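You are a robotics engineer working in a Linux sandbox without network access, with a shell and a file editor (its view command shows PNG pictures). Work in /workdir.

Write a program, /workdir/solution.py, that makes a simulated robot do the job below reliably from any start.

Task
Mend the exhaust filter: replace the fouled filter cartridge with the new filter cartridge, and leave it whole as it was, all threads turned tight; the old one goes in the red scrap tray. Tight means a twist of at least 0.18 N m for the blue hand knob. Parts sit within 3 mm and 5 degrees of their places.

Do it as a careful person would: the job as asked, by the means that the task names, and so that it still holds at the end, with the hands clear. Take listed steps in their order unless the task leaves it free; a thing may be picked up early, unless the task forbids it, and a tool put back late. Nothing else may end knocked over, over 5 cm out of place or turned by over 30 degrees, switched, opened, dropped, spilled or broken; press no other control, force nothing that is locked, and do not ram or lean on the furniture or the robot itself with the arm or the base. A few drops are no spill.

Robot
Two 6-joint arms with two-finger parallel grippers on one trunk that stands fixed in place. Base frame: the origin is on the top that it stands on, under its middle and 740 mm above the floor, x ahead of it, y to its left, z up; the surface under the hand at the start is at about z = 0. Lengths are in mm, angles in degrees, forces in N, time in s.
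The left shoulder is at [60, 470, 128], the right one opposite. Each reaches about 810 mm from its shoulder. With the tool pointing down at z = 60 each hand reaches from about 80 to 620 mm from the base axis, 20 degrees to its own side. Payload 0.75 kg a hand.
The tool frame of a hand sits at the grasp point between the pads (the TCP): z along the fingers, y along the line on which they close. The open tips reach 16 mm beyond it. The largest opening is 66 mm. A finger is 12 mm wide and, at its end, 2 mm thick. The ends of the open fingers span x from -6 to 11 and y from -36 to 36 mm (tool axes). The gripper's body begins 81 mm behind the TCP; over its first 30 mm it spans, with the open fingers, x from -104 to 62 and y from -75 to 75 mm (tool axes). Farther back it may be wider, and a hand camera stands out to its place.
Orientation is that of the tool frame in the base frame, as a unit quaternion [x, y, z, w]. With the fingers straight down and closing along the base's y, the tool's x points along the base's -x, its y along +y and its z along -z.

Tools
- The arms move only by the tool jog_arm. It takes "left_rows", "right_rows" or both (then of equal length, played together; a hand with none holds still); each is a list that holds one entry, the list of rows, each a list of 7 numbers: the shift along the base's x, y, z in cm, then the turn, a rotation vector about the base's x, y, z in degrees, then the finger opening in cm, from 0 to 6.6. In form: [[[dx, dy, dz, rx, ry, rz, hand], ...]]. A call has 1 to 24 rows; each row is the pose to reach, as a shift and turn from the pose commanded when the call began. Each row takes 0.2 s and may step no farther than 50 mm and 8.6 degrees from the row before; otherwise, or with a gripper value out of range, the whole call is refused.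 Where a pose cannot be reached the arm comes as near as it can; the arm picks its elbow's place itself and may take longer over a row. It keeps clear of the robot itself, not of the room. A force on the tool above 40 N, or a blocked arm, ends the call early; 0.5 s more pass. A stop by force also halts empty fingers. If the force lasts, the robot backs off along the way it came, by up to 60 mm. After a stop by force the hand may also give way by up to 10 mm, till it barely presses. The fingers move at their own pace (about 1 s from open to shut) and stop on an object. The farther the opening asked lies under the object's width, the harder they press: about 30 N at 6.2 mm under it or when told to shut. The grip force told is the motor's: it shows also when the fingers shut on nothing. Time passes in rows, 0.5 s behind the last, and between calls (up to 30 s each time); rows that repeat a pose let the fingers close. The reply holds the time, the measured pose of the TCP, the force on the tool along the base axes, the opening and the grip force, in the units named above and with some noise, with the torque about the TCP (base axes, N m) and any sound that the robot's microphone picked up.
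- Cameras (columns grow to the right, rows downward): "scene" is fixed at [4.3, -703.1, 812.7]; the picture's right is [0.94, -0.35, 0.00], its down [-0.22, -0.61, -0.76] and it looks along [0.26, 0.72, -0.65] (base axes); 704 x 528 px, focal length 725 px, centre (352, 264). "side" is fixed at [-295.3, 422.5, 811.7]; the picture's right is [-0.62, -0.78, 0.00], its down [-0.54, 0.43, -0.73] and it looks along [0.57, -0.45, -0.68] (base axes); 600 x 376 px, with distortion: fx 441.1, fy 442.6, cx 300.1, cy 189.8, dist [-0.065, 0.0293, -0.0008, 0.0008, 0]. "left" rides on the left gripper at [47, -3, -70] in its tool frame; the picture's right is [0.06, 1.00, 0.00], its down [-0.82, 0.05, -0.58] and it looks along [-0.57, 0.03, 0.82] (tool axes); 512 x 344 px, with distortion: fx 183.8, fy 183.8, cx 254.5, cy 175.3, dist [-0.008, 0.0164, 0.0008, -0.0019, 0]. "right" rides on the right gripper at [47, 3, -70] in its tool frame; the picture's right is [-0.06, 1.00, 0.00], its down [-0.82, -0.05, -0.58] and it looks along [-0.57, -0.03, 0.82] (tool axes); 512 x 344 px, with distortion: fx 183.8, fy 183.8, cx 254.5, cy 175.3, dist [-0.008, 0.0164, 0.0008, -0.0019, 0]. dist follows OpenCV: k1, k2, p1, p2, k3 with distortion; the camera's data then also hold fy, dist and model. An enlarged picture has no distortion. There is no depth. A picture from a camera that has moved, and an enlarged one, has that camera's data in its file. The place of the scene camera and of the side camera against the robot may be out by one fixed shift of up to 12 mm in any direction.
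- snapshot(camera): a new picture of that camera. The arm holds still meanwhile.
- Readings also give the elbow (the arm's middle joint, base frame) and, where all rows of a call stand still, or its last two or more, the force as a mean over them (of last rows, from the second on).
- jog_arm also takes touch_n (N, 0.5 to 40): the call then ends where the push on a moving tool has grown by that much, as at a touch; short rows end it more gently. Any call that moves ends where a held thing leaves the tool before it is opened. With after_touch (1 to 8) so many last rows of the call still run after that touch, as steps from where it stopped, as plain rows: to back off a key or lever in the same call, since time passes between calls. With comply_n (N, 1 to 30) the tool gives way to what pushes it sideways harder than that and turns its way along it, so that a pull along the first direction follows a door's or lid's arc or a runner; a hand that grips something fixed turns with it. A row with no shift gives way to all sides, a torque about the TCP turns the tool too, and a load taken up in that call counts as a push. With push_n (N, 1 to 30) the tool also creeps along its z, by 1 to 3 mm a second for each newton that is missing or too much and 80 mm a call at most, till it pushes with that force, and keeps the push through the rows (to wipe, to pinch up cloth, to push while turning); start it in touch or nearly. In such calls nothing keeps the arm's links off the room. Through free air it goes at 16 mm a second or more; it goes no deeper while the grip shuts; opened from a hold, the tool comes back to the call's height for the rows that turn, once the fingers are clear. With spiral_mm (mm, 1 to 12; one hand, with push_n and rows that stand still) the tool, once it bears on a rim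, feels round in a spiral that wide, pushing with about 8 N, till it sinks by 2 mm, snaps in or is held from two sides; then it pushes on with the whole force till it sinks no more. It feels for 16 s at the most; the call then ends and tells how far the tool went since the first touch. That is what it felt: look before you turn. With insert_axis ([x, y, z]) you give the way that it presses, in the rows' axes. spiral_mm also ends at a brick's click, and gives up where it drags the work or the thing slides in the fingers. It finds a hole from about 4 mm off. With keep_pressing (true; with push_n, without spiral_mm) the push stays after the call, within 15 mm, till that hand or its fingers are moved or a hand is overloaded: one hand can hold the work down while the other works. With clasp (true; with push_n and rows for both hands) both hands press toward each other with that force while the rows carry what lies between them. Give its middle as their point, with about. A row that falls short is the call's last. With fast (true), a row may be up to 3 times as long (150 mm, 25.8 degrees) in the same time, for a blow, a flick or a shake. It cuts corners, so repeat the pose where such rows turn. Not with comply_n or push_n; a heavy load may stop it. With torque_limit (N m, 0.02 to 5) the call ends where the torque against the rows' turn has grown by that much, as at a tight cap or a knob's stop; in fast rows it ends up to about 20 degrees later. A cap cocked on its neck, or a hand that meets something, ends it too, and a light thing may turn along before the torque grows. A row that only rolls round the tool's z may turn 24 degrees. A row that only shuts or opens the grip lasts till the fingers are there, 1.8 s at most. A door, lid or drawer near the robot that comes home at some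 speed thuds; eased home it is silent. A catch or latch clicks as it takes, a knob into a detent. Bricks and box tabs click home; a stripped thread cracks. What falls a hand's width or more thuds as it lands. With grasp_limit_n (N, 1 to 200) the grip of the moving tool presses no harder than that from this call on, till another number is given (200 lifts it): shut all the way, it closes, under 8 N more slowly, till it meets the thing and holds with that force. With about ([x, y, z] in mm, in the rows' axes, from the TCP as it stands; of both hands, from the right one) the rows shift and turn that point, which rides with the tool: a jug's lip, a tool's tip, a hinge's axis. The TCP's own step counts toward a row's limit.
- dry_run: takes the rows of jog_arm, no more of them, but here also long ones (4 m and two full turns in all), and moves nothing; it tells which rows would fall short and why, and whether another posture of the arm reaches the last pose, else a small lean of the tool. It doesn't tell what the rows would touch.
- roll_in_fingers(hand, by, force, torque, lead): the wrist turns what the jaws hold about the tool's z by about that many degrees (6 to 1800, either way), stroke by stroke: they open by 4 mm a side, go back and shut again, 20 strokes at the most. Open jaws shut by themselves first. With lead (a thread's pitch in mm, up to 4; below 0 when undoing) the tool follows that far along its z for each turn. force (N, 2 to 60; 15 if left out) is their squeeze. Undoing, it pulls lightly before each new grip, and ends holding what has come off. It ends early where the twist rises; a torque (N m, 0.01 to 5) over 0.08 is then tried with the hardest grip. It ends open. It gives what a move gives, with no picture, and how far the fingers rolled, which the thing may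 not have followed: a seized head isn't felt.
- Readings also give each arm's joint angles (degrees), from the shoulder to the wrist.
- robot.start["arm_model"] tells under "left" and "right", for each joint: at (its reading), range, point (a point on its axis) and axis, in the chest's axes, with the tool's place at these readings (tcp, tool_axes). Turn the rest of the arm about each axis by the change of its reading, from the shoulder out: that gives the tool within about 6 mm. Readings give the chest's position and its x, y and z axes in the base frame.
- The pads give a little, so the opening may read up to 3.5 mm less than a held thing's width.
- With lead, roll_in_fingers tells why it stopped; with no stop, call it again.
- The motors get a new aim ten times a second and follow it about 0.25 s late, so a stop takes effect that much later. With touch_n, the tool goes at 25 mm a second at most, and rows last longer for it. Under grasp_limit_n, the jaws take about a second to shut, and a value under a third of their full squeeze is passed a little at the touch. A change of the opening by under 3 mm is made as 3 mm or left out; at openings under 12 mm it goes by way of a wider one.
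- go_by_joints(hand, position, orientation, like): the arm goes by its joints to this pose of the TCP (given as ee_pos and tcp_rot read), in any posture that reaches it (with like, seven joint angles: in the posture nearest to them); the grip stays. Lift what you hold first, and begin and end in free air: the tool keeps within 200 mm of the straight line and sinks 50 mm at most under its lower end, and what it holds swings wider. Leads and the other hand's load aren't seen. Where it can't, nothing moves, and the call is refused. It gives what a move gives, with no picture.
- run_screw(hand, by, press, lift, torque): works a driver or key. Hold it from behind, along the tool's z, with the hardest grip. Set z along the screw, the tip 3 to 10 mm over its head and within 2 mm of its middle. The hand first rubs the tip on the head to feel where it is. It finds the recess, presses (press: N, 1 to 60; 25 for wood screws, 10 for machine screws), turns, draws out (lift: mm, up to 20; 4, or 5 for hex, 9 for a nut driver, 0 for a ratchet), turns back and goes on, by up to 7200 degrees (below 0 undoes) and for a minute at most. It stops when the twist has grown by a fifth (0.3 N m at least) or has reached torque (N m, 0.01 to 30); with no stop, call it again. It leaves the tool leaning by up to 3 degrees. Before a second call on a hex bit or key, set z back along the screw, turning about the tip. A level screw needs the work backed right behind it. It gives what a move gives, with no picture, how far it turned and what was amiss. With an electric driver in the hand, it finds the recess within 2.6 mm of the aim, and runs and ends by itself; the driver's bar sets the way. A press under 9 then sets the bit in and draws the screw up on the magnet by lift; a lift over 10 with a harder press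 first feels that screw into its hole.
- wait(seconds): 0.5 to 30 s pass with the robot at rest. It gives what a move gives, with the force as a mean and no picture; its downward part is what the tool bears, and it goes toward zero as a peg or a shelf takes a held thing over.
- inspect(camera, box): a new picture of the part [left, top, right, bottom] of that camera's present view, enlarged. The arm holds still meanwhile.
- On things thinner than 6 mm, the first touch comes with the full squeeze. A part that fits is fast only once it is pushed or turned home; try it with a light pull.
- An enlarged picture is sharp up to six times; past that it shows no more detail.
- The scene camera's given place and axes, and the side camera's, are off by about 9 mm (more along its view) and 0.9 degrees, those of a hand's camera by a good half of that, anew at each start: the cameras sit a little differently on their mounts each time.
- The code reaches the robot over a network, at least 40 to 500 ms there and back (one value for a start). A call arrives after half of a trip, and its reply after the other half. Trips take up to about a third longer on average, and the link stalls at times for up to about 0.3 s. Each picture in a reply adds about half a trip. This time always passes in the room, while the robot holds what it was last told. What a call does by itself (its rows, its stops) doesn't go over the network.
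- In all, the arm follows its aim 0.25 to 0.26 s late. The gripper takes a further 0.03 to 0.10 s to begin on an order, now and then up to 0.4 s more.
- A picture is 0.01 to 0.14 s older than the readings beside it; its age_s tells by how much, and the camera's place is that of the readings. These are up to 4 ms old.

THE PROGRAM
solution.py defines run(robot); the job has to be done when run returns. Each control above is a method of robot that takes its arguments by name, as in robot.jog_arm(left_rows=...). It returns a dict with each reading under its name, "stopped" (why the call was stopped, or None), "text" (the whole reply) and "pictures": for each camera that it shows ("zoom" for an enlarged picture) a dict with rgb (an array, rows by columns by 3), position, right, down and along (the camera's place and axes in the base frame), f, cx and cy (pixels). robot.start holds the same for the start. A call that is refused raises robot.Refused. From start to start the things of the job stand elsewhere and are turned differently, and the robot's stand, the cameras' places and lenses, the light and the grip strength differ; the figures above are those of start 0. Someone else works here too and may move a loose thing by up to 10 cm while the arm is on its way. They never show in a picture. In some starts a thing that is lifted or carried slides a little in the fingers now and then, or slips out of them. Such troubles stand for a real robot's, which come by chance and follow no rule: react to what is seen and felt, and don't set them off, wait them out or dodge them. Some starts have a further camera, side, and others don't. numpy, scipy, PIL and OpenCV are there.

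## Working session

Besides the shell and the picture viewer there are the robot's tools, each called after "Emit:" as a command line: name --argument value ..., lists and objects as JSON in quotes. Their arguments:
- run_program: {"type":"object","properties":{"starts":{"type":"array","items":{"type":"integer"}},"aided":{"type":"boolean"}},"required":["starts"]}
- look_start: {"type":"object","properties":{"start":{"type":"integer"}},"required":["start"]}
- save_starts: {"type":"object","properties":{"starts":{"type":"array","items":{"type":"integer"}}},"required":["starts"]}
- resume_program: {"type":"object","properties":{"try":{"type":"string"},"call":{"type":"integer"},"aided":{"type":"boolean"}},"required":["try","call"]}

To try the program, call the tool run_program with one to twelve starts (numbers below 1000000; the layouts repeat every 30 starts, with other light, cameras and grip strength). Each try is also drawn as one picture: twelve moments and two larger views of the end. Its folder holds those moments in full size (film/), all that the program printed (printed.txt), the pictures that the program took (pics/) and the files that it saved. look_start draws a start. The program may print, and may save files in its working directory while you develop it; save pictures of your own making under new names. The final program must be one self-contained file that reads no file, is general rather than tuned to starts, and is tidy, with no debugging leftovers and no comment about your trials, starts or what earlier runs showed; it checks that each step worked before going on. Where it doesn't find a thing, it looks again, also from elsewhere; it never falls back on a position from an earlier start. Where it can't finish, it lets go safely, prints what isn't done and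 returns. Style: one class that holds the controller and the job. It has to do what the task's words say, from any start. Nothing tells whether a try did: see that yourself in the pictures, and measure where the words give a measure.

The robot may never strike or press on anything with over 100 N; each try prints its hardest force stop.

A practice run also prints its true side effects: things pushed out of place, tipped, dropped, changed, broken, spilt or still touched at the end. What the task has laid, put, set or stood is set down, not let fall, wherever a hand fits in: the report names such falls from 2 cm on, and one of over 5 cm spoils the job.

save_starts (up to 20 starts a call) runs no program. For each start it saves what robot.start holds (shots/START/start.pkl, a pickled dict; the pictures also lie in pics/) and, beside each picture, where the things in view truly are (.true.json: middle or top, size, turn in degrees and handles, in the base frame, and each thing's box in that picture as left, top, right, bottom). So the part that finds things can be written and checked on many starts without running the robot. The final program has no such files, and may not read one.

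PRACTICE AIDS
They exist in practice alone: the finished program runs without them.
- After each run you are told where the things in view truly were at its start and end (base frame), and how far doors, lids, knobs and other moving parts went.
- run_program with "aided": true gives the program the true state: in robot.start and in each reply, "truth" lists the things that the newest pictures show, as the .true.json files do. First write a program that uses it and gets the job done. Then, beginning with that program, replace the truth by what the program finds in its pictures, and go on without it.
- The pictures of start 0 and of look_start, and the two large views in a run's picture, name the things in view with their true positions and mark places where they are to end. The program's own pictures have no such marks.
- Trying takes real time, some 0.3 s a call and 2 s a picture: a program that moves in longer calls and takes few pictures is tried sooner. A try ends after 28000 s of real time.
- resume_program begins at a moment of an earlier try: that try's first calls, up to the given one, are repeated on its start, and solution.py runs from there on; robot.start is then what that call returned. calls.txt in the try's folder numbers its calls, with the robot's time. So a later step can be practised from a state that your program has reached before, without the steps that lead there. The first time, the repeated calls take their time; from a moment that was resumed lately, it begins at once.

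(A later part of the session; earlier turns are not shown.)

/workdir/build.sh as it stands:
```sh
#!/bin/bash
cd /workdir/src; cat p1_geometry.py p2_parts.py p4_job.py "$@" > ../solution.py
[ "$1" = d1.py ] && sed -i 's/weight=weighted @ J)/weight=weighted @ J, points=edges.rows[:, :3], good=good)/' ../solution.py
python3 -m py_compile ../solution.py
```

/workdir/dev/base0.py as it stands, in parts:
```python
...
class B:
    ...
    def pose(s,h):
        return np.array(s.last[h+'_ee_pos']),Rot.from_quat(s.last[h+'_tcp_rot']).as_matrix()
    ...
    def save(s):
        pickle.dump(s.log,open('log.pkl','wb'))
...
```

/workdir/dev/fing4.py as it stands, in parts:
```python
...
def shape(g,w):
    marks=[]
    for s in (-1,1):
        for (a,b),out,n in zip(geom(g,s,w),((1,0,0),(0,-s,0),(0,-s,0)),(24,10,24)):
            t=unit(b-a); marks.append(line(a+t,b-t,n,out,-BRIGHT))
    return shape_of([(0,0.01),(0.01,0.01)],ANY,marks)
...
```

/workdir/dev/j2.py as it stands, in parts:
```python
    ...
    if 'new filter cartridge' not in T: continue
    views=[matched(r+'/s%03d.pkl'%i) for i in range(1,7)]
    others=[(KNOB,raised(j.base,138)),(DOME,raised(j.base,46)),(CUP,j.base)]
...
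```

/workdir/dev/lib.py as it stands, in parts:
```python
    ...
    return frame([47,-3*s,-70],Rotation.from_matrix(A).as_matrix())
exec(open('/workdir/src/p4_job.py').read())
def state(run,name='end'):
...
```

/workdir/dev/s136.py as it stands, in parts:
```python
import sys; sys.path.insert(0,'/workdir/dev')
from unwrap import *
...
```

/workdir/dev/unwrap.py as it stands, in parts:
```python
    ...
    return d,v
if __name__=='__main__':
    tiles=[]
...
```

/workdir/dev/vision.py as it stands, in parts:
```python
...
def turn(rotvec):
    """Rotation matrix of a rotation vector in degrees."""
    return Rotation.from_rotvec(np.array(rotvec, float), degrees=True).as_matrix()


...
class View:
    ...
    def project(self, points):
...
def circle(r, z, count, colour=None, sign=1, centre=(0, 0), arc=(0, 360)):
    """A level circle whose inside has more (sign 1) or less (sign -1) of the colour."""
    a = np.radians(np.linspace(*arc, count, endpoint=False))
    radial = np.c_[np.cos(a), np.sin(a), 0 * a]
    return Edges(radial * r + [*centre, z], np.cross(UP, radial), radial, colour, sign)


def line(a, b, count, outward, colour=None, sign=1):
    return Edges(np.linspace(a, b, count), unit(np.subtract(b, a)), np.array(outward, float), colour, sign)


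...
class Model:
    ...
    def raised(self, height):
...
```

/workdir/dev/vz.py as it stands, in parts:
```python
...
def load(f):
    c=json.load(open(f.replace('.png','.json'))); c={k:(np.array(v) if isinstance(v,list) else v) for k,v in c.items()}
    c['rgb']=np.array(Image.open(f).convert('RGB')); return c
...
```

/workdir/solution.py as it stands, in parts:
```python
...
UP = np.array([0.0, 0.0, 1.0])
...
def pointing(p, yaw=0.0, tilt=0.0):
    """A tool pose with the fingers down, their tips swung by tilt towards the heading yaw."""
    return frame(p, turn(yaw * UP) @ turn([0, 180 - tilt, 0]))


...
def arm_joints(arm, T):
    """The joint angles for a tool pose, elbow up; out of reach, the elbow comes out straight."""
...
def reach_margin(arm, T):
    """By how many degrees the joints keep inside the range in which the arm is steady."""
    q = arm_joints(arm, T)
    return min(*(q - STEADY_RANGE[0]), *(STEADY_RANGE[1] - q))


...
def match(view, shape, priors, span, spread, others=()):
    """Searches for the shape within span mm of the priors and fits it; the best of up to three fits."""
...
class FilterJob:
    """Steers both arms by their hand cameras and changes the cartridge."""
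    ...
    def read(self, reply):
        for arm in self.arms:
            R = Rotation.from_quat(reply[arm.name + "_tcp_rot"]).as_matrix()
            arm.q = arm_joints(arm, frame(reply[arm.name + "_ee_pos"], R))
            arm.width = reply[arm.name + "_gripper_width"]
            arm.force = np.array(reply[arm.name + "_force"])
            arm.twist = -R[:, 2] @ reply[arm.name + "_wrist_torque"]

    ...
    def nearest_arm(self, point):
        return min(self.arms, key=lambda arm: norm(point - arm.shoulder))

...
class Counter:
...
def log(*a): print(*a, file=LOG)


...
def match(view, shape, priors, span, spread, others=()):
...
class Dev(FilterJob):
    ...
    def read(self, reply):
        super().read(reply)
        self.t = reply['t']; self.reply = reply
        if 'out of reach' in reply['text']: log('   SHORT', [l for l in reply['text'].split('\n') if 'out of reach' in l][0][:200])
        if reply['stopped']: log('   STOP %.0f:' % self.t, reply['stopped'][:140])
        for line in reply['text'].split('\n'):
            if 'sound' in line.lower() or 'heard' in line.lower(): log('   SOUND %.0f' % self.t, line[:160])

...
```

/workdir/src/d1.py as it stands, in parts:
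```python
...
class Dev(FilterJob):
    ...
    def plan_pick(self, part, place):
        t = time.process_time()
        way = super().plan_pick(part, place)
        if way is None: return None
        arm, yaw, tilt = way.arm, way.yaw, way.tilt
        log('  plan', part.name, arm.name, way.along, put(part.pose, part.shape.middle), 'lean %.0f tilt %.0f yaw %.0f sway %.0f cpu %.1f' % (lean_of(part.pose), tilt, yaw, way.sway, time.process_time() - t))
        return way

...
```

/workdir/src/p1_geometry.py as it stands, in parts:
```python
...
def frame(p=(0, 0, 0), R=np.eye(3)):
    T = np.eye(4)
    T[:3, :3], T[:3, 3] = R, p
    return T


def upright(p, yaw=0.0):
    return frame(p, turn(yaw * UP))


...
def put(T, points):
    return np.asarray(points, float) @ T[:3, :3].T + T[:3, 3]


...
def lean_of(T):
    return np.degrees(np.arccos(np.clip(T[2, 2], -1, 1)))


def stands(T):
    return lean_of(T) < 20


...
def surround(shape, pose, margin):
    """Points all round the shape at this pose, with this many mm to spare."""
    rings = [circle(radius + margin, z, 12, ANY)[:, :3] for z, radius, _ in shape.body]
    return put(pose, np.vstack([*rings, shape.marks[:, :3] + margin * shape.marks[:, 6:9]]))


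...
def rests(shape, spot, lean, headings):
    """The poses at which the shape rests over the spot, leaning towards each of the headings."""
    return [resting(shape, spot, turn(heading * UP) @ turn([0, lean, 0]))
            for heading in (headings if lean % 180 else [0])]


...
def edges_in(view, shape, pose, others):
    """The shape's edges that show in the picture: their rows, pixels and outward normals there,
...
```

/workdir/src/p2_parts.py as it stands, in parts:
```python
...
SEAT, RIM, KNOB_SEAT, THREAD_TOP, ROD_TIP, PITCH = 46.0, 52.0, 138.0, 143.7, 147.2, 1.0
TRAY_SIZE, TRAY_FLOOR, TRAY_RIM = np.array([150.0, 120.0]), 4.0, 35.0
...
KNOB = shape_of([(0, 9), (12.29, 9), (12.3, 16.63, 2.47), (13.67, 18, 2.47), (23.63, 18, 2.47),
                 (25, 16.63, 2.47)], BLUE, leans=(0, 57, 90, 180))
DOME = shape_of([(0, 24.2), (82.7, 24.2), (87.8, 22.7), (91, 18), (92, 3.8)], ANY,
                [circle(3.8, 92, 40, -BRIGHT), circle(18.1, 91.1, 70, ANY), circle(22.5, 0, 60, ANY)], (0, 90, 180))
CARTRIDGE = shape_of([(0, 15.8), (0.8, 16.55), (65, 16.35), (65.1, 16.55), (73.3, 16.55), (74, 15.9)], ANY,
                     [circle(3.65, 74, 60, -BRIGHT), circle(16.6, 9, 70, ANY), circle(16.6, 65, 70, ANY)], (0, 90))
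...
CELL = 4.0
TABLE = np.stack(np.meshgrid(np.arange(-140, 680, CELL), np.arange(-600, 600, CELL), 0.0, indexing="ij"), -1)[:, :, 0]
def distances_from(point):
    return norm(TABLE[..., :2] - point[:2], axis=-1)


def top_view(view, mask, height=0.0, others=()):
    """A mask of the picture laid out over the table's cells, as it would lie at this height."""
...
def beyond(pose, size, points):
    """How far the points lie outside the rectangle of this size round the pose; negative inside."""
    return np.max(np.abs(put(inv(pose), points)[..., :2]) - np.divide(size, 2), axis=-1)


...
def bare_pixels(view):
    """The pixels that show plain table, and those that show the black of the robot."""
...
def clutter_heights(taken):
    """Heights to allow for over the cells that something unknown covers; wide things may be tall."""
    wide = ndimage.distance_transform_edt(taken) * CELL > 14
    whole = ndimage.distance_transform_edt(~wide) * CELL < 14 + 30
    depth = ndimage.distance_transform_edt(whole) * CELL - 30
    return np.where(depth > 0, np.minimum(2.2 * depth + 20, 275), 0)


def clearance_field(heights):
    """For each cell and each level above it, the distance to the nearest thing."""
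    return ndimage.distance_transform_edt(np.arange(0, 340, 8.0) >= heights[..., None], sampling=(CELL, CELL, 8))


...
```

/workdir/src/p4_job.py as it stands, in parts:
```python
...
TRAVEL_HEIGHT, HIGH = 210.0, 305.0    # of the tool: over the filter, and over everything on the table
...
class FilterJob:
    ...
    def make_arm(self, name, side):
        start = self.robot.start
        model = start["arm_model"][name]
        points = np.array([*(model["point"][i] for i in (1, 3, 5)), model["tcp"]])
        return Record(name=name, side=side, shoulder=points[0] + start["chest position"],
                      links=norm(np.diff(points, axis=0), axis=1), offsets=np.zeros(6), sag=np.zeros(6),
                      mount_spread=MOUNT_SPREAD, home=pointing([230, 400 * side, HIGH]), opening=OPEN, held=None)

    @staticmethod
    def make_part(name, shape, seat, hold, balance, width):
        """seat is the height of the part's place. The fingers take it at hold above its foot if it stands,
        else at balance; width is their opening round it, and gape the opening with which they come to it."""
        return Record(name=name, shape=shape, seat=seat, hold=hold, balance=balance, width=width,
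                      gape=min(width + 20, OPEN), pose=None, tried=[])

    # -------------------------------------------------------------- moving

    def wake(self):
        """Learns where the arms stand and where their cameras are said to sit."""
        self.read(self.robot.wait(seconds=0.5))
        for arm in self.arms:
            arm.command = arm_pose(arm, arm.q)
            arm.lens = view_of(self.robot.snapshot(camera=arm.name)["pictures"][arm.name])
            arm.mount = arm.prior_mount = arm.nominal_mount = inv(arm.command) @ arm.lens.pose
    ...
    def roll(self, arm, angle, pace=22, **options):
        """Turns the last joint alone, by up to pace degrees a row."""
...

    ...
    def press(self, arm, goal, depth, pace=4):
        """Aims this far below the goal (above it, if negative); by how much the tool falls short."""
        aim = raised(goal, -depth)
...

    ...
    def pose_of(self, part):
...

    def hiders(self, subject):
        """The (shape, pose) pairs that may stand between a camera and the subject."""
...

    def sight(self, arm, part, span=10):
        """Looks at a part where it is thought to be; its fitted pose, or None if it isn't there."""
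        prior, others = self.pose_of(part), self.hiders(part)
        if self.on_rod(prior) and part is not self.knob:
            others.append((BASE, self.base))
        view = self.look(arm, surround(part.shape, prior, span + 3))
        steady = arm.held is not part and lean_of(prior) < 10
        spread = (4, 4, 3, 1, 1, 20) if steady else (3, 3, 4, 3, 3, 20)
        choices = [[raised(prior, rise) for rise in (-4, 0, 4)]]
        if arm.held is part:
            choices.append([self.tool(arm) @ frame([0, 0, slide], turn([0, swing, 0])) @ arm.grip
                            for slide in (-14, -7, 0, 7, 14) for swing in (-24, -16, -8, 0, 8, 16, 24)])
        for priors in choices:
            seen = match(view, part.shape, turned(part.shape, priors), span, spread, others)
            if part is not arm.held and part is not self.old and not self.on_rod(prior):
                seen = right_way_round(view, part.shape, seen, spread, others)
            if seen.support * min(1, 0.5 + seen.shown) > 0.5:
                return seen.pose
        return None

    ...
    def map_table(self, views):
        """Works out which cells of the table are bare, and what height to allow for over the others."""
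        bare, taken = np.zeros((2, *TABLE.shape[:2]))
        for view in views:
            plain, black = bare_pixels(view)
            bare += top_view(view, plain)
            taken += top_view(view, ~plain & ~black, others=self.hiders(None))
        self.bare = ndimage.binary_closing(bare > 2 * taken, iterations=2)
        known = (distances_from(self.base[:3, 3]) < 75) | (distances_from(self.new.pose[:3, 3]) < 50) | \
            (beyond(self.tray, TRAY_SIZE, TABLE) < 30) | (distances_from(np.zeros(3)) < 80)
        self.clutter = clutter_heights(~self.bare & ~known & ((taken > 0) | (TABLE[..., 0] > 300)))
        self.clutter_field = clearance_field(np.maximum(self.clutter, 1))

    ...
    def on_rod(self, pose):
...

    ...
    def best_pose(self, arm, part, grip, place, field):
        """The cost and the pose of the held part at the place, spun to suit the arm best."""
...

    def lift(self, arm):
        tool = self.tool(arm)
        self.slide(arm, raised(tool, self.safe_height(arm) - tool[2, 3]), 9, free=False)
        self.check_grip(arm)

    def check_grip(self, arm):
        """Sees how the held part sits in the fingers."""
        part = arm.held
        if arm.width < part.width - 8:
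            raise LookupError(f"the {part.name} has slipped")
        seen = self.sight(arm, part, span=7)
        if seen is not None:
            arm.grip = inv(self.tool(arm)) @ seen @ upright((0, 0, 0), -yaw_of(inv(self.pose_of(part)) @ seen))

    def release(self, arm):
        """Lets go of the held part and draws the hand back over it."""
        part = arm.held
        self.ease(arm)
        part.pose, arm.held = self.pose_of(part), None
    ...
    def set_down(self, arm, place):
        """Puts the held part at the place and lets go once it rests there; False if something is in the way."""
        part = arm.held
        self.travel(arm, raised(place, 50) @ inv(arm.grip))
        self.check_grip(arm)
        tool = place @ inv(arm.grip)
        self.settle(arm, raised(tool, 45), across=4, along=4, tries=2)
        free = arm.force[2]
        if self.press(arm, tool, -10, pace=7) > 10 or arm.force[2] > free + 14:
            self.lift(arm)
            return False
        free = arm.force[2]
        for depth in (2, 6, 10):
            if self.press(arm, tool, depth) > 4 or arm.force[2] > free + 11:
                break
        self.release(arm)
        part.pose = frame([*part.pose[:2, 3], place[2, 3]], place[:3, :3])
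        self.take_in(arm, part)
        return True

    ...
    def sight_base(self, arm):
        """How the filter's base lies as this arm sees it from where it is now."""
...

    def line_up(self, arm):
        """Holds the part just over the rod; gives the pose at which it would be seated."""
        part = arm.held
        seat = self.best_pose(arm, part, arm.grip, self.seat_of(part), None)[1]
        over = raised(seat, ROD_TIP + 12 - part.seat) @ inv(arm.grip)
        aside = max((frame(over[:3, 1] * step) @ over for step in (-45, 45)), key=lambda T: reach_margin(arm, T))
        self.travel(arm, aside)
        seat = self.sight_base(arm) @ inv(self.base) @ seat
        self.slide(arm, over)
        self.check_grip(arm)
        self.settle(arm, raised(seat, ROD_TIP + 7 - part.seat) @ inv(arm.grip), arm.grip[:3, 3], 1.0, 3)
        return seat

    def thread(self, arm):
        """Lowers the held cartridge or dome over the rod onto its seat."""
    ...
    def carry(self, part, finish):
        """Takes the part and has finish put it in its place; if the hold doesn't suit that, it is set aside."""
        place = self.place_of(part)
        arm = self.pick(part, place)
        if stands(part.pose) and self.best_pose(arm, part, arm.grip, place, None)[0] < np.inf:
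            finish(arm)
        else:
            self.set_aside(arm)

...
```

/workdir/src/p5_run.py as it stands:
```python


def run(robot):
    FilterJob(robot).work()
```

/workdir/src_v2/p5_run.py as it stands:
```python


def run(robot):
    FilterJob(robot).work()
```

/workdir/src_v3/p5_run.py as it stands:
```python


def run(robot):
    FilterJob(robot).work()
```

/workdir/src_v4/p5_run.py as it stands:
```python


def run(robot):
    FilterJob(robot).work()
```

```bash
cd /workdir; ./build.sh p5_run.py; cp solution.py dev/lib_v5.py; nproc; python3 - <<'E'
import sys,pickle,json; sys.path.insert(0,'/workdir')
from solution import *
class R: pass
r=R(); r.start=pickle.load(open('/workdir/shots/0/start.pkl','rb')); j=FilterJob(r)
ps=set()
for s in range(30):
    for c in ('scene','side'):
        try: t=json.load(open(f'/workdir/shots/{s}/pics/000_{c}.true.json'))['things']
        except Exception: continue
        ps|={tuple(x['centre'][:2]) for x in t if 'dome' in x['name']}
for x,y in sorted(ps):
    p=np.array([x,y,0.]); arm=j.nearest_arm(p)
    print(x,y,arm.name,[(z,int(reach_margin(arm,pointing(p+z*UP))),int(arm_joints(arm,pointing(p+z*UP))[2])) for z in (227,245,262,280)])
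E
python3 - <<'E'
import glob,re
from collections import Counter
n=Counter()
for f in sorted(glob.glob('/workdir/runs/0[34]*/log.txt')):
    L=open(f).read().split('\n')
    for a,b in zip(L,L[1:]):
        m,k=re.match(r'  v(\d+) (\w+) sup',a),re.match(r'  v(\d+) (\w+) sup',b)
        if m and k and m.groups()==k.groups():
            import os,pickle
            p=f.replace('log.txt','m%03d.pkl'%int(m[1]))
            if os.path.exists(p):
                d=pickle.load(open(p,'rb'))
                if d['held'] and len(d['priors'])>=35 and d['name']!='BASE': print(f.split('/')[3],d['held'],a[2:62],'|',b[6:].split('at')[0], b.split(']')[-1])
E
```

```text
2
185.0 -120.0 right [(227, 31, 76), (245, 28, 72), (262, 24, 68), (280, 21, 64)]
185.0 -70.0 right [(227, 28, 63), (245, 25, 59), (262, 21, 55), (280, 17, 50)]
185.0 -20.0 right [(227, 23, 47), (245, 19, 42), (262, 15, 37), (280, 8, 30)]
235.0 -70.0 right [(227, 27, 58), (245, 23, 54), (262, 19, 49), (280, 15, 44)]
235.0 -20.0 right [(227, 18, 40), (245, 13, 35), (262, 6, 28), (280, -2, 19)]
235.0 30.0 left [(227, 22, 44), (245, 17, 39), (262, 11, 33), (280, 4, 26)]
285.0 -120.0 right [(227, 28, 64), (245, 25, 60), (262, 21, 56), (280, 18, 51)]
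285.0 -70.0 right [(227, 24, 50), (245, 20, 46), (262, 16, 41), (280, 12, 34)]
285.0 -20.0 right [(227, 8, 30), (245, 0, 22), (262, -12, 9), (280, -22, 0)]
285.0 30.0 left [(227, 13, 35), (245, 6, 28), (262, -1, 20), (280, -22, 0)]
030_start48 dome v24 DOME sup 0.31 sh 1.00 d [-0.2  0.7  1.1] at [151.6  12.2 | DOME sup 0.42 sh 1.00 d [ -4.1  -2.9 -15.9]   lean 3.7
030_start48 dome v25 DOME sup 0.32 sh 1.00 d [-6.2 -2.5  3.9] at [ 182.  -174 | DOME sup 0.41 sh 1.00 d [ -4.2  -1.2 -17.1]   lean 1.8
030_start48 dome v26 DOME sup 0.31 sh 1.00 d [-2.5  0.2  3. ] at [ 182.8 -167 | DOME sup 0.46 sh 1.00 d [ -4.2   1.3 -16.4]   lean 1.2
030_start48 dome v27 DOME sup 0.20 sh 1.00 d [-1.5  0.6  0.5] at [ 379.3 -299 | DOME sup 0.38 sh 1.00 d [ -2.9  -1.1 -15.5]   lean 6.8
030_start48 dome v28 DOME sup 0.21 sh 1.00 d [-3. -0.  4.] at [ 379.1 -294.1  | DOME sup 0.82 sh 1.00 d [ -2.4   0.4 -18.4]   lean 0.5
030_start5 dome v86 DOME sup 0.29 sh 0.30 d [-32.9  -1.2  -0. ] at [ 117.1 - | DOME sup 0.32 sh 0.29 d [-33.3  -1.6   0. ]   lean 2.9
040_start114 fouled cartridge v44 CARTRIDGE sup 0.43 sh 1.00 d [ 46.9 -48.5   0.7] at [194 | CARTRIDGE sup 0.54 sh 1.00 d [ 20.8 -21.1  -3.9]   lean 9.7
040_start115 new cartridge v58 CARTRIDGE sup 0.00 sh 0.00 d [ 0.  0. -4.] at [331.9 159 | CARTRIDGE sup 0.34 sh 0.53 d [17.  19.   0.2]   lean 7.5
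040_start115 dome v81 DOME sup 0.31 sh 0.39 d [34.5 34.4 -3.2] at [366.9 192.  | DOME sup 0.00 sh 0.00 d [5.2 4.2 9.4]   lean 24.6
040_start116 fouled cartridge v41 CARTRIDGE sup 0.00 sh 0.00 d [ 0.  0. -4.] at [145.4  76 | CARTRIDGE sup 0.00 sh 0.00 d [-5.4  3.3  9.3]   lean 23.8
041_start114 dome v82 DOME sup 0.32 sh 1.00 d [-7.2 -0.7  0.6] at [ 254.3 -219 | DOME sup 0.28 sh 1.00 d [-9.4 -0.7 -2.3]   lean 86.4
041_start117 new cartridge v55 CARTRIDGE sup 0.00 sh 0.00 d [ 0.  0. -4.] at [228.8  -7 | CARTRIDGE sup 0.00 sh 0.00 d [-5.4  3.2  6.4]   lean 23.4
041_start117 new cartridge v60 CARTRIDGE sup 0.42 sh 0.69 d [-13.6  14.2   1.6] at [220 | CARTRIDGE sup 0.36 sh 0.70 d [-14.7  13.9  -2.2]   lean 176.0
041_start117 new cartridge v66 CARTRIDGE sup 0.46 sh 1.00 d [ 44.3 -43.5  -1.9] at [246 | CARTRIDGE sup 0.62 sh 1.00 d [ 1.7 -2.5 -1.3]   lean 3.3
043_start124 dome v28 DOME sup 0.34 sh 0.97 d [-7.1 -6.7 -3.7] at [180.1 126.7 | DOME sup 0.79 sh 1.00 d [ -0.1  -0.  -13. ]   lean 0.1
044_start131 dome v23 DOME sup 0.41 sh 0.88 d [ 4.2 -0.4  5.8] at [281.5 -19.6 | DOME sup 0.33 sh 1.00 d [ -4.9   3.5 -14.2]   lean 0.7
044_start131 dome v24 DOME sup 0.36 sh 0.94 d [1.2 1.7 4.1] at [ 338.4 -265.7  | DOME sup 0.37 sh 0.62 d [ 3.5  1.4 15.3]   lean 0.9
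044_start131 dome v25 DOME sup 0.38 sh 1.00 d [-1.3  1.3 -0.4] at [ 356.3 -269 | DOME sup 0.48 sh 0.62 d [ 6.8 -0.1 12.5]   lean 4.7
044_start131 dome v52 DOME sup 0.00 sh 0.00 d [ 0.  0. -4.] at [ 105.4 -183.3  | DOME sup 0.00 sh 0.00 d [-6.4  0.5  8.6]   lean 24.7
044_start131 dome v57 DOME sup 0.00 sh 0.00 d [ 0.  0. -4.] at [ 108.2 -185.9  | DOME sup 0.00 sh 0.00 d [-16.3  -0.1   8.2]   lean 159.0
044_start131 dome v62 DOME sup 0.42 sh 1.00 d [10.1 -1.7 -1.6] at [  66.4 -190 | DOME sup 0.80 sh 1.00 d [-0.7  0.9  0.7]   lean 90.4
044_start136 dome v23 DOME sup 0.27 sh 0.93 d [5.4 2.8 2.7] at [290.3 -64.8 16 | DOME sup 0.53 sh 0.63 d [ 7.3  0.5 13.1]   lean 8.0
```

```bash
cd /workdir; cp -r src src_v5; python3 - <<'E'
def sub(path, old, new):
    s=open(path).read(); assert s.count(old)==1,(path,old,s.count(old)); open(path,'w').write(s.replace(old,new))
j='src/p4_job.py'
sub(j,"""            choices.append([self.tool(arm) @ frame([0, 0, slide], turn([0, swing, 0])) @ arm.grip
                            for slide in (-14, -7, 0, 7, 14) for swing in (-24, -16, -8, 0, 8, 16, 24)])
""","""            swings = [self.tool(arm) @ frame(R=turn([0, swing, 0])) @ inv(self.tool(arm)) for swing in range(-24, 25, 8)]
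            slides = np.arange(-15, part.shape.length + 14 - self.hang(arm), 5)
            choices.append([swing @ raised(prior, -slide) for slide in slides for swing in swings])
""")
sub(j,"""    @staticmethod
    def safe_height(arm):
        return max(TRAVEL_HEIGHT, ROD_TIP + 16 + arm.held.hold) if arm.held else TRAVEL_HEIGHT
""",'''    @staticmethod
    def hang(arm):
        """How far above its foot the held part is gripped."""
        return inv(arm.grip)[2, 3]

    def safe_height(self, arm):
        return max(TRAVEL_HEIGHT, ROD_TIP + 16 + max(arm.held.hold, self.hang(arm))) if arm.held else TRAVEL_HEIGHT
''')
E
./build.sh p5_run.py; cat > dev/held.py <<'E'
import sys,os,re; sys.path.insert(0,'/workdir/dev')
from unwrap import *
import time
np.set_printoptions(precision=1,suppress=True)
class U(pickle.Unpickler):
    def find_class(s,m,n):
        return super().find_class(m,n)
cases=[('030_start48',n) for n in (24,25,26,27,28)]+[('043_start124',28),('044_start131',23),('044_start131',24),('044_start131',25),('044_start136',23)]
tiles=[]
for r,n in cases:
    d,v=load(f'/workdir/runs/{r}/m{n:03d}.pkl')
    st=pickle.load(open(sorted(glob.glob(f'/workdir/runs/{r}/state_pick*.pkl'))[0],'rb'))
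    prior=d['priors'][17]
    tool=min((v.pose@inv(a.mount) for a in st['arms']),key=lambda T:norm(put(prior,64*UP)-T[:3,3]))
    hang=(inv(prior)@tool)[2,3]
    swings=[tool@frame(R=turn([0,s,0]))@inv(tool) for s in range(-24,25,8)]
    t=time.process_time()
    s=match(v,DOME,[w@raised(prior,-z) for z in np.arange(-15,92+14-hang,5) for w in swings],7,d['spread'],d['others'])
    print(r,n,'sup %.2f sh %.2f hang %.1f -> %.1f lean %.1f'%(s.support,s.shown,hang,(inv(s.pose)@tool)[2,3],lean_of(s.pose)),'cpu %.1f'%(time.process_time()-t))
    e=edges_in(v,DOME,s.pose,d['others']); im=v.rgb.astype(np.uint8).copy()
    for p in e.at: cv2.circle(im,(int(p[0]),int(p[1])),1,(0,255,0),-1)
    tiles.append(Image.fromarray(im).resize((384,260)))
out=Image.new('RGB',(384*4,260*3))
for i,t in enumerate(tiles): out.paste(t,(i%4*384,i//4*260))
out.save('/workdir/v/held.png')
E
python3 dev/held.py
cat > dev/shove136.py <<'E'
import sys; sys.path.insert(0,'/workdir/dev')
from unwrap import *
np.set_printoptions(precision=1,suppress=True,linewidth=200)
def job(path):
    j=FilterJob.__new__(FilterJob); j.__dict__.update(pickle.load(open('/workdir/runs/'+path,'rb')))
    j.clutter_field=clearance_field(np.maximum(j.clutter,1))
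    for p in j.parts: p.shape={'knob':KNOB,'dome':DOME}.get(p.name,CARTRIDGE)
    for a in j.arms: a.held=None
    return j
if __name__=='__main__':
    j=job('044_start136/state_scrap_135.pkl'); j.old.pose=upright([304,220,4])
    d,v=load('/workdir/runs/044_start136/m038.pkl')
    j.new.pose=rests(CARTRIDGE,np.array([395.4,-241.6,0]),90,[75])[0]
    im=np.dstack([j.clutter/275*255,j.bare*90,(j.clutter>0)*120]).astype(np.uint8)
    im=cv2.resize(im,None,fx=4,fy=4,interpolation=cv2.INTER_NEAREST)
    def px(p): return (int(p[1]+602),int(p[0]+142))
    for p in j.parts:
        for q in surround(p.shape,p.pose,0): cv2.circle(im,px(q),1,(255,255,0),-1)
    L=upright([530,-148,0],-105)
    cs=put(L,[(210,96,0),(210,-96,0),(-210,-96,0),(-210,96,0)])
    for a,b in zip(cs,np.roll(cs,1,0)): cv2.line(im,px(a),px(b),(255,255,255))
    Image.fromarray(im).save('/workdir/v/clut.png')
E
python3 dev/shove136.py
```

```text
030_start48 24 sup 0.87 sh 1.00 hang 64.7 -> 85.4 lean 0.5 cpu 2.7
030_start48 25 sup 0.82 sh 1.00 hang 64.7 -> 85.4 lean 1.0 cpu 2.7
030_start48 26 sup 0.88 sh 1.00 hang 64.7 -> 83.3 lean 0.3 cpu 2.7
030_start48 27 sup 0.74 sh 1.00 hang 64.7 -> 85.0 lean 1.1 cpu 2.8
030_start48 28 sup 0.83 sh 1.00 hang 64.7 -> 83.1 lean 0.5 cpu 2.8Traceback (most recent call last):
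  File "/workdir/dev/held.py", line 12, in <module>
    st=pickle.load(open(sorted(glob.glob(f'/workdir/runs/{r}/state_pick*.pkl'))[0],'rb'))
                        ~~~~~~~~~~~~~~~~~~~~~~~~~~~~~~~~~~~~~~~~~~~~~~~~~~~~~~~^^^
IndexError: list index out of range
```

View /workdir/v/held.png

```text
The path /workdir/v/held.png does not exist. Please provide a valid path.
```

View /workdir/v/clut.png

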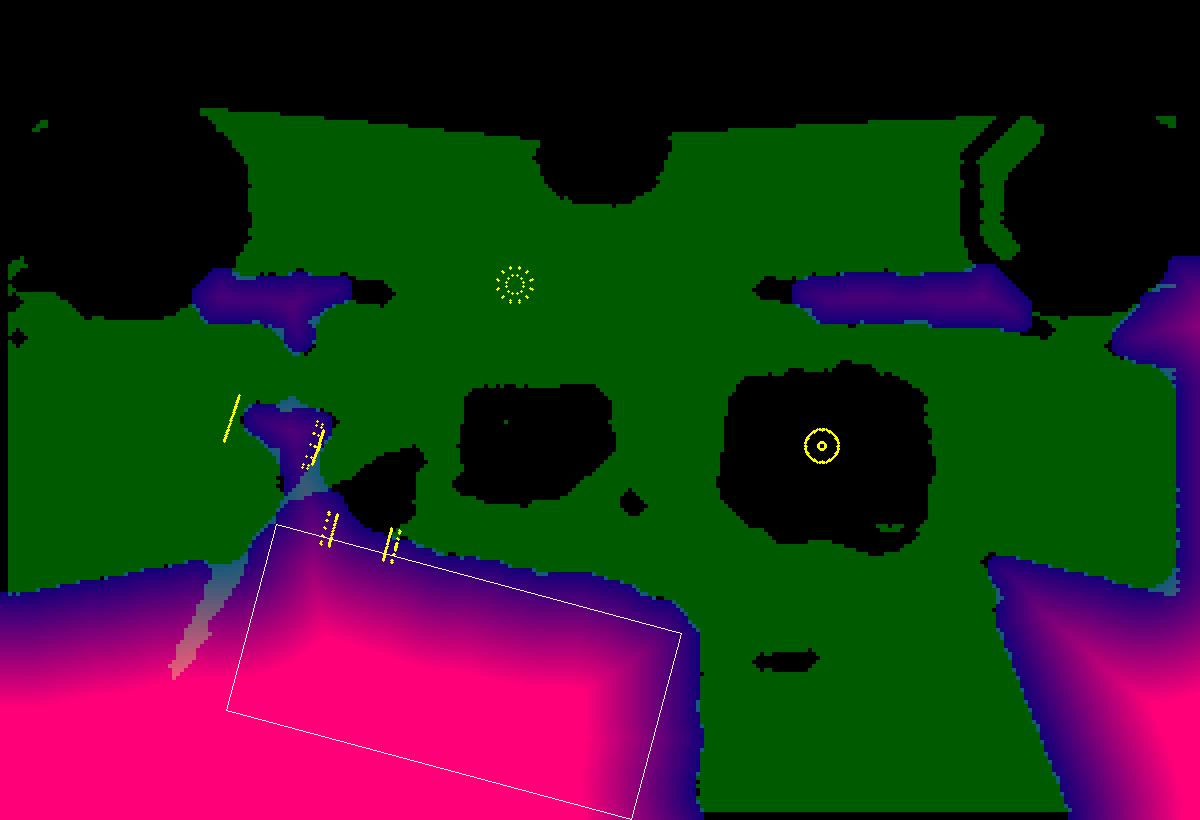

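```bash
cd /workdir; sed -i "s#glob.glob(f'/workdir/runs/{r}/state_pick\*.pkl'))\[0\]#glob.glob(f'/workdir/runs/{r}/state_*.pkl'))[0]#; s#+\[('043_start124',28),#+[#" dev/held.py; ls runs/044_start131/state* runs/043_start124/state*; python3 dev/held.py 2>&1 | tail -5
cat > dev/sv.py <<'E'
import sys; sys.path.insert(0,'/workdir/dev')
from unwrap import *
r=sys.argv[1]
fs=sorted(glob.glob(f'/workdir/runs/{r}/s0*.pkl'))[:9]
out=Image.new('RGB',(512*3,344*3))
for i,f in enumerate(fs):
    d,v=load(f); plain,black=bare_pixels(v)
    im=v.rgb+(~plain&~black&(v.clear>0))[...,None]*np.array([70,-20,-20])
    im=np.clip(im,0,255).astype(np.uint8)
    for p in project(v,np.array([[155,y,0] for y in (-400,-350,-300,-250,200,250,300,350,400)]+[[280,-310,0]],float)): cv2.circle(im,(int(p[0]),int(p[1])),3,(0,255,255),-1)
    out.paste(Image.fromarray(im),(i%3*512,i//3*344))
out.save('/workdir/v/sv.png')
E
python3 dev/sv.py 044_start136
```

```text
runs/044_start131/state_pick_103.pkl
runs/044_start131/state_pick_134.pkl
runs/044_start131/state_scrap_145.pkl
runs/044_start131/state_screw_393.pkl
runs/044_start131/state_set_aside_115.pkl
runs/044_start131/state_set_aside_208.pkl
runs/044_start131/state_set_aside_235.pkl
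runs/044_start131/state_set_aside_259.pkl
runs/044_start131/state_set_aside_91.pkl
runs/044_start131/state_thread_174.pkl
runs/044_start131/state_thread_283.pkl
runs/044_start131/state_tighten_441.pkl
runs/044_start131/state_unscrew_44.pkl
030_start48 28 sup 0.83 sh 1.00 hang 64.7 -> 83.1 lean 0.5 cpu 2.8
044_start131 23 sup 0.83 sh 1.00 hang 63.9 -> 83.9 lean 0.4 cpu 2.7
044_start131 24 sup 0.46 sh 1.00 hang 63.9 -> 97.9 lean 1.5 cpu 2.7
044_start131 25 sup 0.47 sh 0.73 hang 63.9 -> 53.3 lean 10.9 cpu 2.8
044_start136 23 sup 0.57 sh 1.00 hang 61.7 -> 92.7 lean 1.5 cpu 1.1ls: cannot access 'runs/043_start124/state*': No such file or directory
```

View /workdir/v/sv.png

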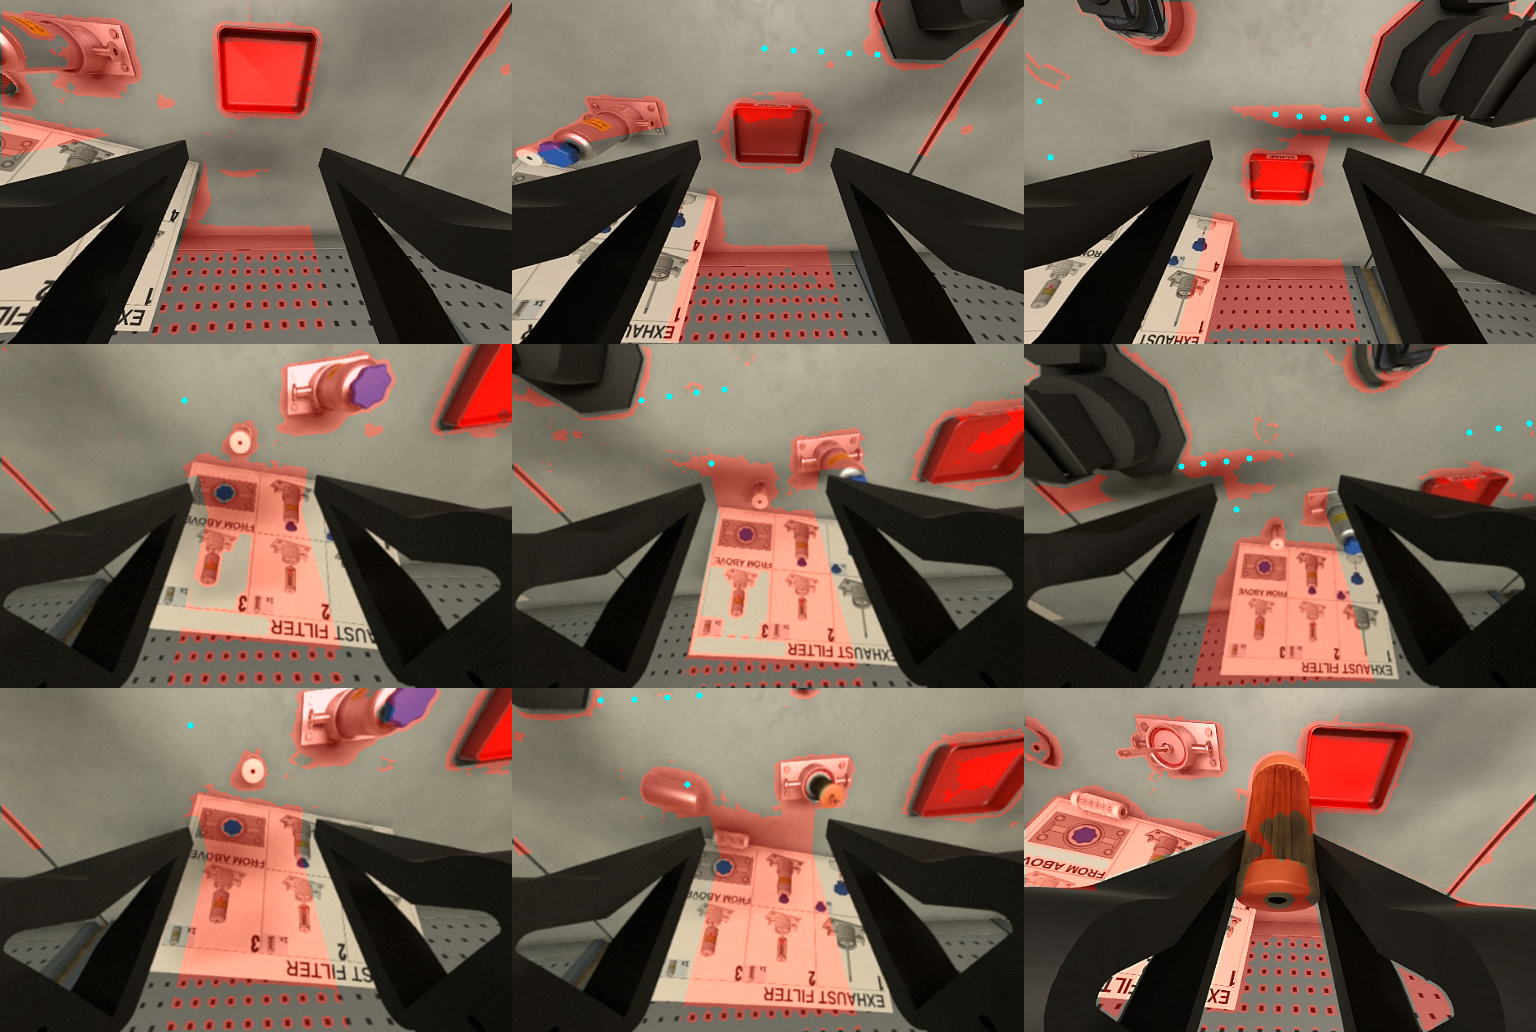

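```bash
cd /workdir; for st in 3 4; do sed "s/92+14-hang,5)/92+14-hang,$st)/" dev/held.py > dev/held_$st.py; python3 dev/held_$st.py | tail -5; done
cat > dev/clut.py <<'E'
import sys,json,os; sys.path.insert(0,'/workdir/dev')
from shove136 import *
def leaflet(s):
    for c in ('scene','side','left','right'):
        try: t=json.load(open(f'/workdir/shots/{s%30}/pics/000_{c}.true.json'))['things']
        except Exception: continue
        for x in t:
            if 'leaflet' in x['name']: return upright([*x['centre'][:2],0],x['yaw'])
seen=set()
for r in sorted(glob.glob('/workdir/runs/0[34]*'),reverse=True):
    s=int(r.split('start')[1]); st=glob.glob(r+'/state_unscrew*.pkl')
    if not st or s in seen or not os.path.exists(r+'/s006.pkl'): continue
    seen.add(s)
    if len(seen)>45: break
    try: j=job(st[0].split('runs/')[1])
    except Exception as e: continue
    L=leaflet(s)
    bare,taken=np.zeros((2,*TABLE.shape[:2]))
    for i in range(1,7):
        d,v=load(r+'/s%03d.pkl'%i); plain,black=bare_pixels(v)
        bare+=top_view(v,plain); taken+=top_view(v,~plain&~black,others=j.hiders(None))
    known=(distances_from(j.base[:3,3])<75)|(distances_from(j.new.pose[:3,3])<50)|(beyond(j.tray,TRAY_SIZE,TABLE)<30)|(distances_from(np.zeros(3))<80)
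    P=put(inv(L),TABLE); front=-P[...,1]+0  # leaflet frame
    depth=np.where(np.abs(P[...,0])<205, 96.5+P[...,1],-1)
    true=np.where((depth>0)&(depth<130),np.minimum(2.05*depth,265),0)
    work=(TABLE[...,0]>0)&(TABLE[...,0]<420)&(np.abs(TABLE[...,1])<400)&(beyond(L,(420,193),TABLE)>35)
    out=[]
    for free in (bare>2*taken,(bare>0)&(bare>=taken)):
        free=ndimage.binary_closing(free,iterations=2)
        c=clutter_heights(~free&~known&((taken>0)|(TABLE[...,0]>300)))
        out.append('phantom %4d under %3.0f/%4d'%((c[work]>0).sum(),(true-c).max(),((true-c)>15).sum()))
    print(r[-8:],*out,sep=' | ',flush=True)
E
python3 dev/clut.py
```

```text
030_start48 28 sup 0.83 sh 1.00 hang 64.7 -> 83.1 lean 0.5 cpu 1.5
044_start131 23 sup 0.83 sh 1.00 hang 63.9 -> 83.9 lean 0.4 cpu 4.5
044_start131 24 sup 0.48 sh 1.00 hang 63.9 -> 97.8 lean 1.5 cpu 4.6
044_start131 25 sup 0.41 sh 0.78 hang 63.9 -> 55.3 lean 13.1 cpu 4.6
044_start136 23 sup 0.57 sh 1.00 hang 61.7 -> 92.7 lean 1.5 cpu 1.7
030_start48 28 sup 0.83 sh 1.00 hang 64.7 -> 83.1 lean 0.5 cpu 1.1
044_start131 23 sup 0.83 sh 1.00 hang 63.9 -> 83.9 lean 0.4 cpu 1.1
044_start131 24 sup 0.44 sh 1.00 hang 63.9 -> 97.4 lean 1.5 cpu 1.1
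044_start131 25 sup 0.51 sh 0.53 hang 63.9 -> 48.5 lean 10.7 cpu 1.2
044_start136 23 sup 0.81 sh 1.00 hang 61.7 -> 93.6 lean 3.3 cpu 1.2
start138 | phantom  490 under 175/ 298 | phantom  146 under 185/ 359
start137 | phantom  165 under 133/ 260 | phantom  157 under 134/ 262
start136 | phantom 1531 under 112/ 194 | phantom   59 under 114/ 205
start135 | phantom 1043 under 135/  86 | phantom   45 under 179/ 251
start134 | phantom  161 under 177/ 187 | phantom  115 under 185/ 216
start133 | phantom  326 under 126/ 112 | phantom  226 under 161/ 306
start132 | phantom  377 under 184/ 230 | phantom  303 under 193/ 254
start131 | phantom  255 under 146/ 146 | phantom  154 under 174/ 417
start118 | phantom  200 under 195/ 481 | phantom  131 under 204/ 521
start117 | phantom 1237 under 168/ 239 | phantom  503 under 171/ 247
start114 | phantom  124 under 149/ 223 | phantom  123 under 265/1026
start113 | phantom  370 under 184/ 206 | phantom  194 under 194/ 221
start116 | phantom  989 under 132/ 157 | phantom   35 under 152/ 265Traceback (most recent call last):
    m, n = a.shape[-2:]
    ^^^^
ValueError: not enough values to unpack (expected 2, got 0)

During handling of the above exception, another exception occurred:

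Traceback (most recent call last):
  File "/workdir/dev/clut.py", line 23, in <module>
    P=put(inv(L),TABLE); front=-P[...,1]+0  # leaflet frame
          ~~~^^^
numpy.linalg.LinAlgError: 0-dimensional array given. Array must be at least two-dimensional
```

```bash
cd /workdir; python3 - <<'E'
def sub(path, old, new):
    s=open(path).read(); assert s.count(old)==1,(path,old,s.count(old)); open(path,'w').write(s.replace(old,new))
j='src/p4_job.py'
sub(j,"""            swings = [self.tool(arm) @ frame(R=turn([0, swing, 0])) @ inv(self.tool(arm)) for swing in range(-24, 25, 8)]
            slides = np.arange(-15, part.shape.length + 14 - self.hang(arm), 5)
""","""            tool = self.tool(arm)
            swings = [tool @ frame(R=turn([0, swing, 0])) @ inv(tool) for swing in range(-24, 25, 8)]
            slides = np.arange(-15, max(16, part.shape.length + 14 - self.hang(arm)), 4)
""")
sub(j,"""        self.clutter = clutter_heights(~self.bare & ~known & ((taken > 0) | (TABLE[..., 0] > 300)))
""","""        doubted = ~self.bare & ~known & ((taken > 0) | (TABLE[..., 0] > 300))
        solid = clutter_heights(doubted & (bare < np.maximum(taken, 1))) > 0    # a shadow falls elsewhere in each view
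        self.clutter = clutter_heights(doubted & (ndimage.distance_transform_edt(~solid) * CELL < 40))
""")
sub(j,"""    def lift(self, arm):
        tool = self.tool(arm)
        self.slide(arm, raised(tool, self.safe_height(arm) - tool[2, 3]), 9, free=False)
        self.check_grip(arm)
""",'''    def lift(self, arm):
        """Lifts the held part; one that slides too far in the fingers to come clear of the rod is put back."""
        part, tool = arm.held, self.tool(arm)
        self.slide(arm, raised(tool, self.safe_height(arm) - tool[2, 3]), 9, free=False)
        self.check_grip(arm)
        if self.on_rod(self.pose_of(part)) and self.pose_of(part)[2, 3] < ROD_TIP + 1:
            self.press(arm, tool, -65, pace=7)
            self.lower(arm, tool, range(-60, 6, 5))
            self.release(arm)
            raise LookupError(f"the {part.name} has slid in the fingers")

    def lower(self, arm, tool, depths):
        """Aims at these depths below the tool pose in turn, till the held part bears on something."""
        free = arm.force[2]
        for depth in depths:
            if self.press(arm, tool, depth) > 4 or arm.force[2] > free + 11:
                break
''')
sub(j,"""        free = arm.force[2]
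        for depth in (2, 6, 10):
            if self.press(arm, tool, depth) > 4 or arm.force[2] > free + 11:
                break
        self.release(arm)
""","""        self.lower(arm, tool, (2, 6, 10))
        self.release(arm)
""")
sub(j,"""        if stands(part.pose) and self.best_pose(arm, part, arm.grip, place, None)[0] < np.inf:
""","""        firm = stands(part.pose) and self.hang(arm) < part.hold + 18
        if firm and self.best_pose(arm, part, arm.grip, place, None)[0] < np.inf:
""")
sub(j,"""        seat = self.sight_base(arm) @ inv(self.base) @ seat
        self.slide(arm, over)
""","""        seat = self.sight_base(arm) @ inv(self.base) @ seat
        self.check_grip(arm)
        sunk = ROD_TIP + 12 - self.pose_of(part)[2, 3]
        if sunk > 7:
            self.slide(arm, raised(self.tool(arm), sunk))
        self.slide(arm, raised(seat, ROD_TIP + 12 - part.seat) @ inv(arm.grip))
""")
E
./build.sh p5_run.py
python3 - <<'E'
s=open('/workdir/dev/clut.py').read()
s=s.replace("    L=leaflet(s)\n","    L=leaflet(s)\n    if L is None: continue\n")
s=s.replace("""    for free in (bare>2*taken,(bare>0)&(bare>=taken)):
        free=ndimage.binary_closing(free,iterations=2)
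        c=clutter_heights(~free&~known&((taken>0)|(TABLE[...,0]>300)))
""","""    doubted=~ndimage.binary_closing(bare>2*taken,iterations=2)&~known&((taken>0)|(TABLE[...,0]>300))
    solid=clutter_heights(doubted&(bare<np.maximum(taken,1)))>0
    for c in (clutter_heights(doubted),clutter_heights(doubted&(ndimage.distance_transform_edt(~solid)*CELL<40))):
""")
open('/workdir/dev/clut.py','w').write(s)
E
python3 dev/clut.py
```

```text
start138 | phantom  490 under 175/ 298 | phantom  168 under 175/ 298
start137 | phantom  165 under 133/ 260 | phantom  165 under 133/ 260
start136 | phantom 1531 under 112/ 194 | phantom  251 under 112/ 194
start135 | phantom 1043 under 135/  86 | phantom  292 under 139/  94
start134 | phantom  161 under 177/ 187 | phantom  161 under 177/ 187
start133 | phantom  326 under 126/ 112 | phantom  288 under 126/ 136
start132 | phantom  377 under 184/ 230 | phantom  377 under 184/ 230
start131 | phantom  255 under 146/ 146 | phantom  255 under 146/ 207
start118 | phantom  200 under 195/ 481 | phantom  200 under 195/ 481
start117 | phantom 1237 under 168/ 239 | phantom  817 under 168/ 239
start114 | phantom  124 under 149/ 223 | phantom  124 under 149/ 223
start113 | phantom  370 under 184/ 206 | phantom  221 under 184/ 206
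start116 | phantom  989 under 132/ 157 | phantom  124 under 132/ 157
start112 | phantom  627 under 117/ 125 | phantom  147 under 117/ 125
start111 | phantom  729 under 143/ 166 | phantom  276 under 143/ 166
start110 | phantom   62 under 180/ 407 | phantom   62 under 180/ 677
start109 | phantom  234 under 170/ 294 | phantom  166 under 170/ 294
start108 | phantom  301 under 137/ 262 | phantom  180 under 137/ 262
start107 | phantom  144 under 144/ 247 | phantom  144 under 144/ 247
start106 | phantom  171 under 265/1011 | phantom  171 under 265/1011
start105 | phantom 1102 under 156/ 122 | phantom  324 under 162/ 126
start104 | phantom  401 under 155/ 145 | phantom  108 under 155/ 145
start103 | phantom  192 under 141/ 136 | phantom  192 under 141/ 184
start102 | phantom  422 under 138/ 193 | phantom  347 under 138/ 193
start101 | phantom 1325 under   0/   0 | phantom  232 under  80/  37
_start97 | phantom  165 under 175/ 299 | phantom  165 under 175/ 299
_start90 | phantom  738 under  95/ 101 | phantom  468 under  95/ 101
_start98 | phantom  488 under 180/ 228 | phantom  172 under 180/ 228
_start96 | phantom  155 under 169/ 288 | phantom    3 under 169/ 288
_start95 | phantom  748 under 191/ 224 | phantom  339 under 191/ 224
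_start94 | phantom  359 under 121/ 191 | phantom  250 under 121/ 191
_start93 | phantom   88 under 159/ 306 | phantom   15 under 159/ 306
_start92 | phantom  193 under 171/ 367 | phantom  193 under 171/ 367
_start91 | phantom  227 under 191/ 253 | phantom  182 under 191/ 253
_start89 | phantom  263 under 193/ 397 | phantom  263 under 193/ 397
start100 | phantom  333 under 137/ 276 | phantom  229 under 137/ 276
_start88 | phantom  856 under 181/ 463 | phantom  178 under 181/ 463
_start86 | phantom  500 under 149/ 160 | phantom  107 under 149/ 160
_start87 | phantom  296 under 168/ 241 | phantom  220 under 168/ 241
_start84 | phantom    0 under 149/ 226 | phantom    0 under 149/ 226
_start83 | phantom  839 under 158/ 188 | phantom    2 under 159/ 188
_start82 | phantom  292 under 113/ 103 | phantom    5 under 113/ 103
```

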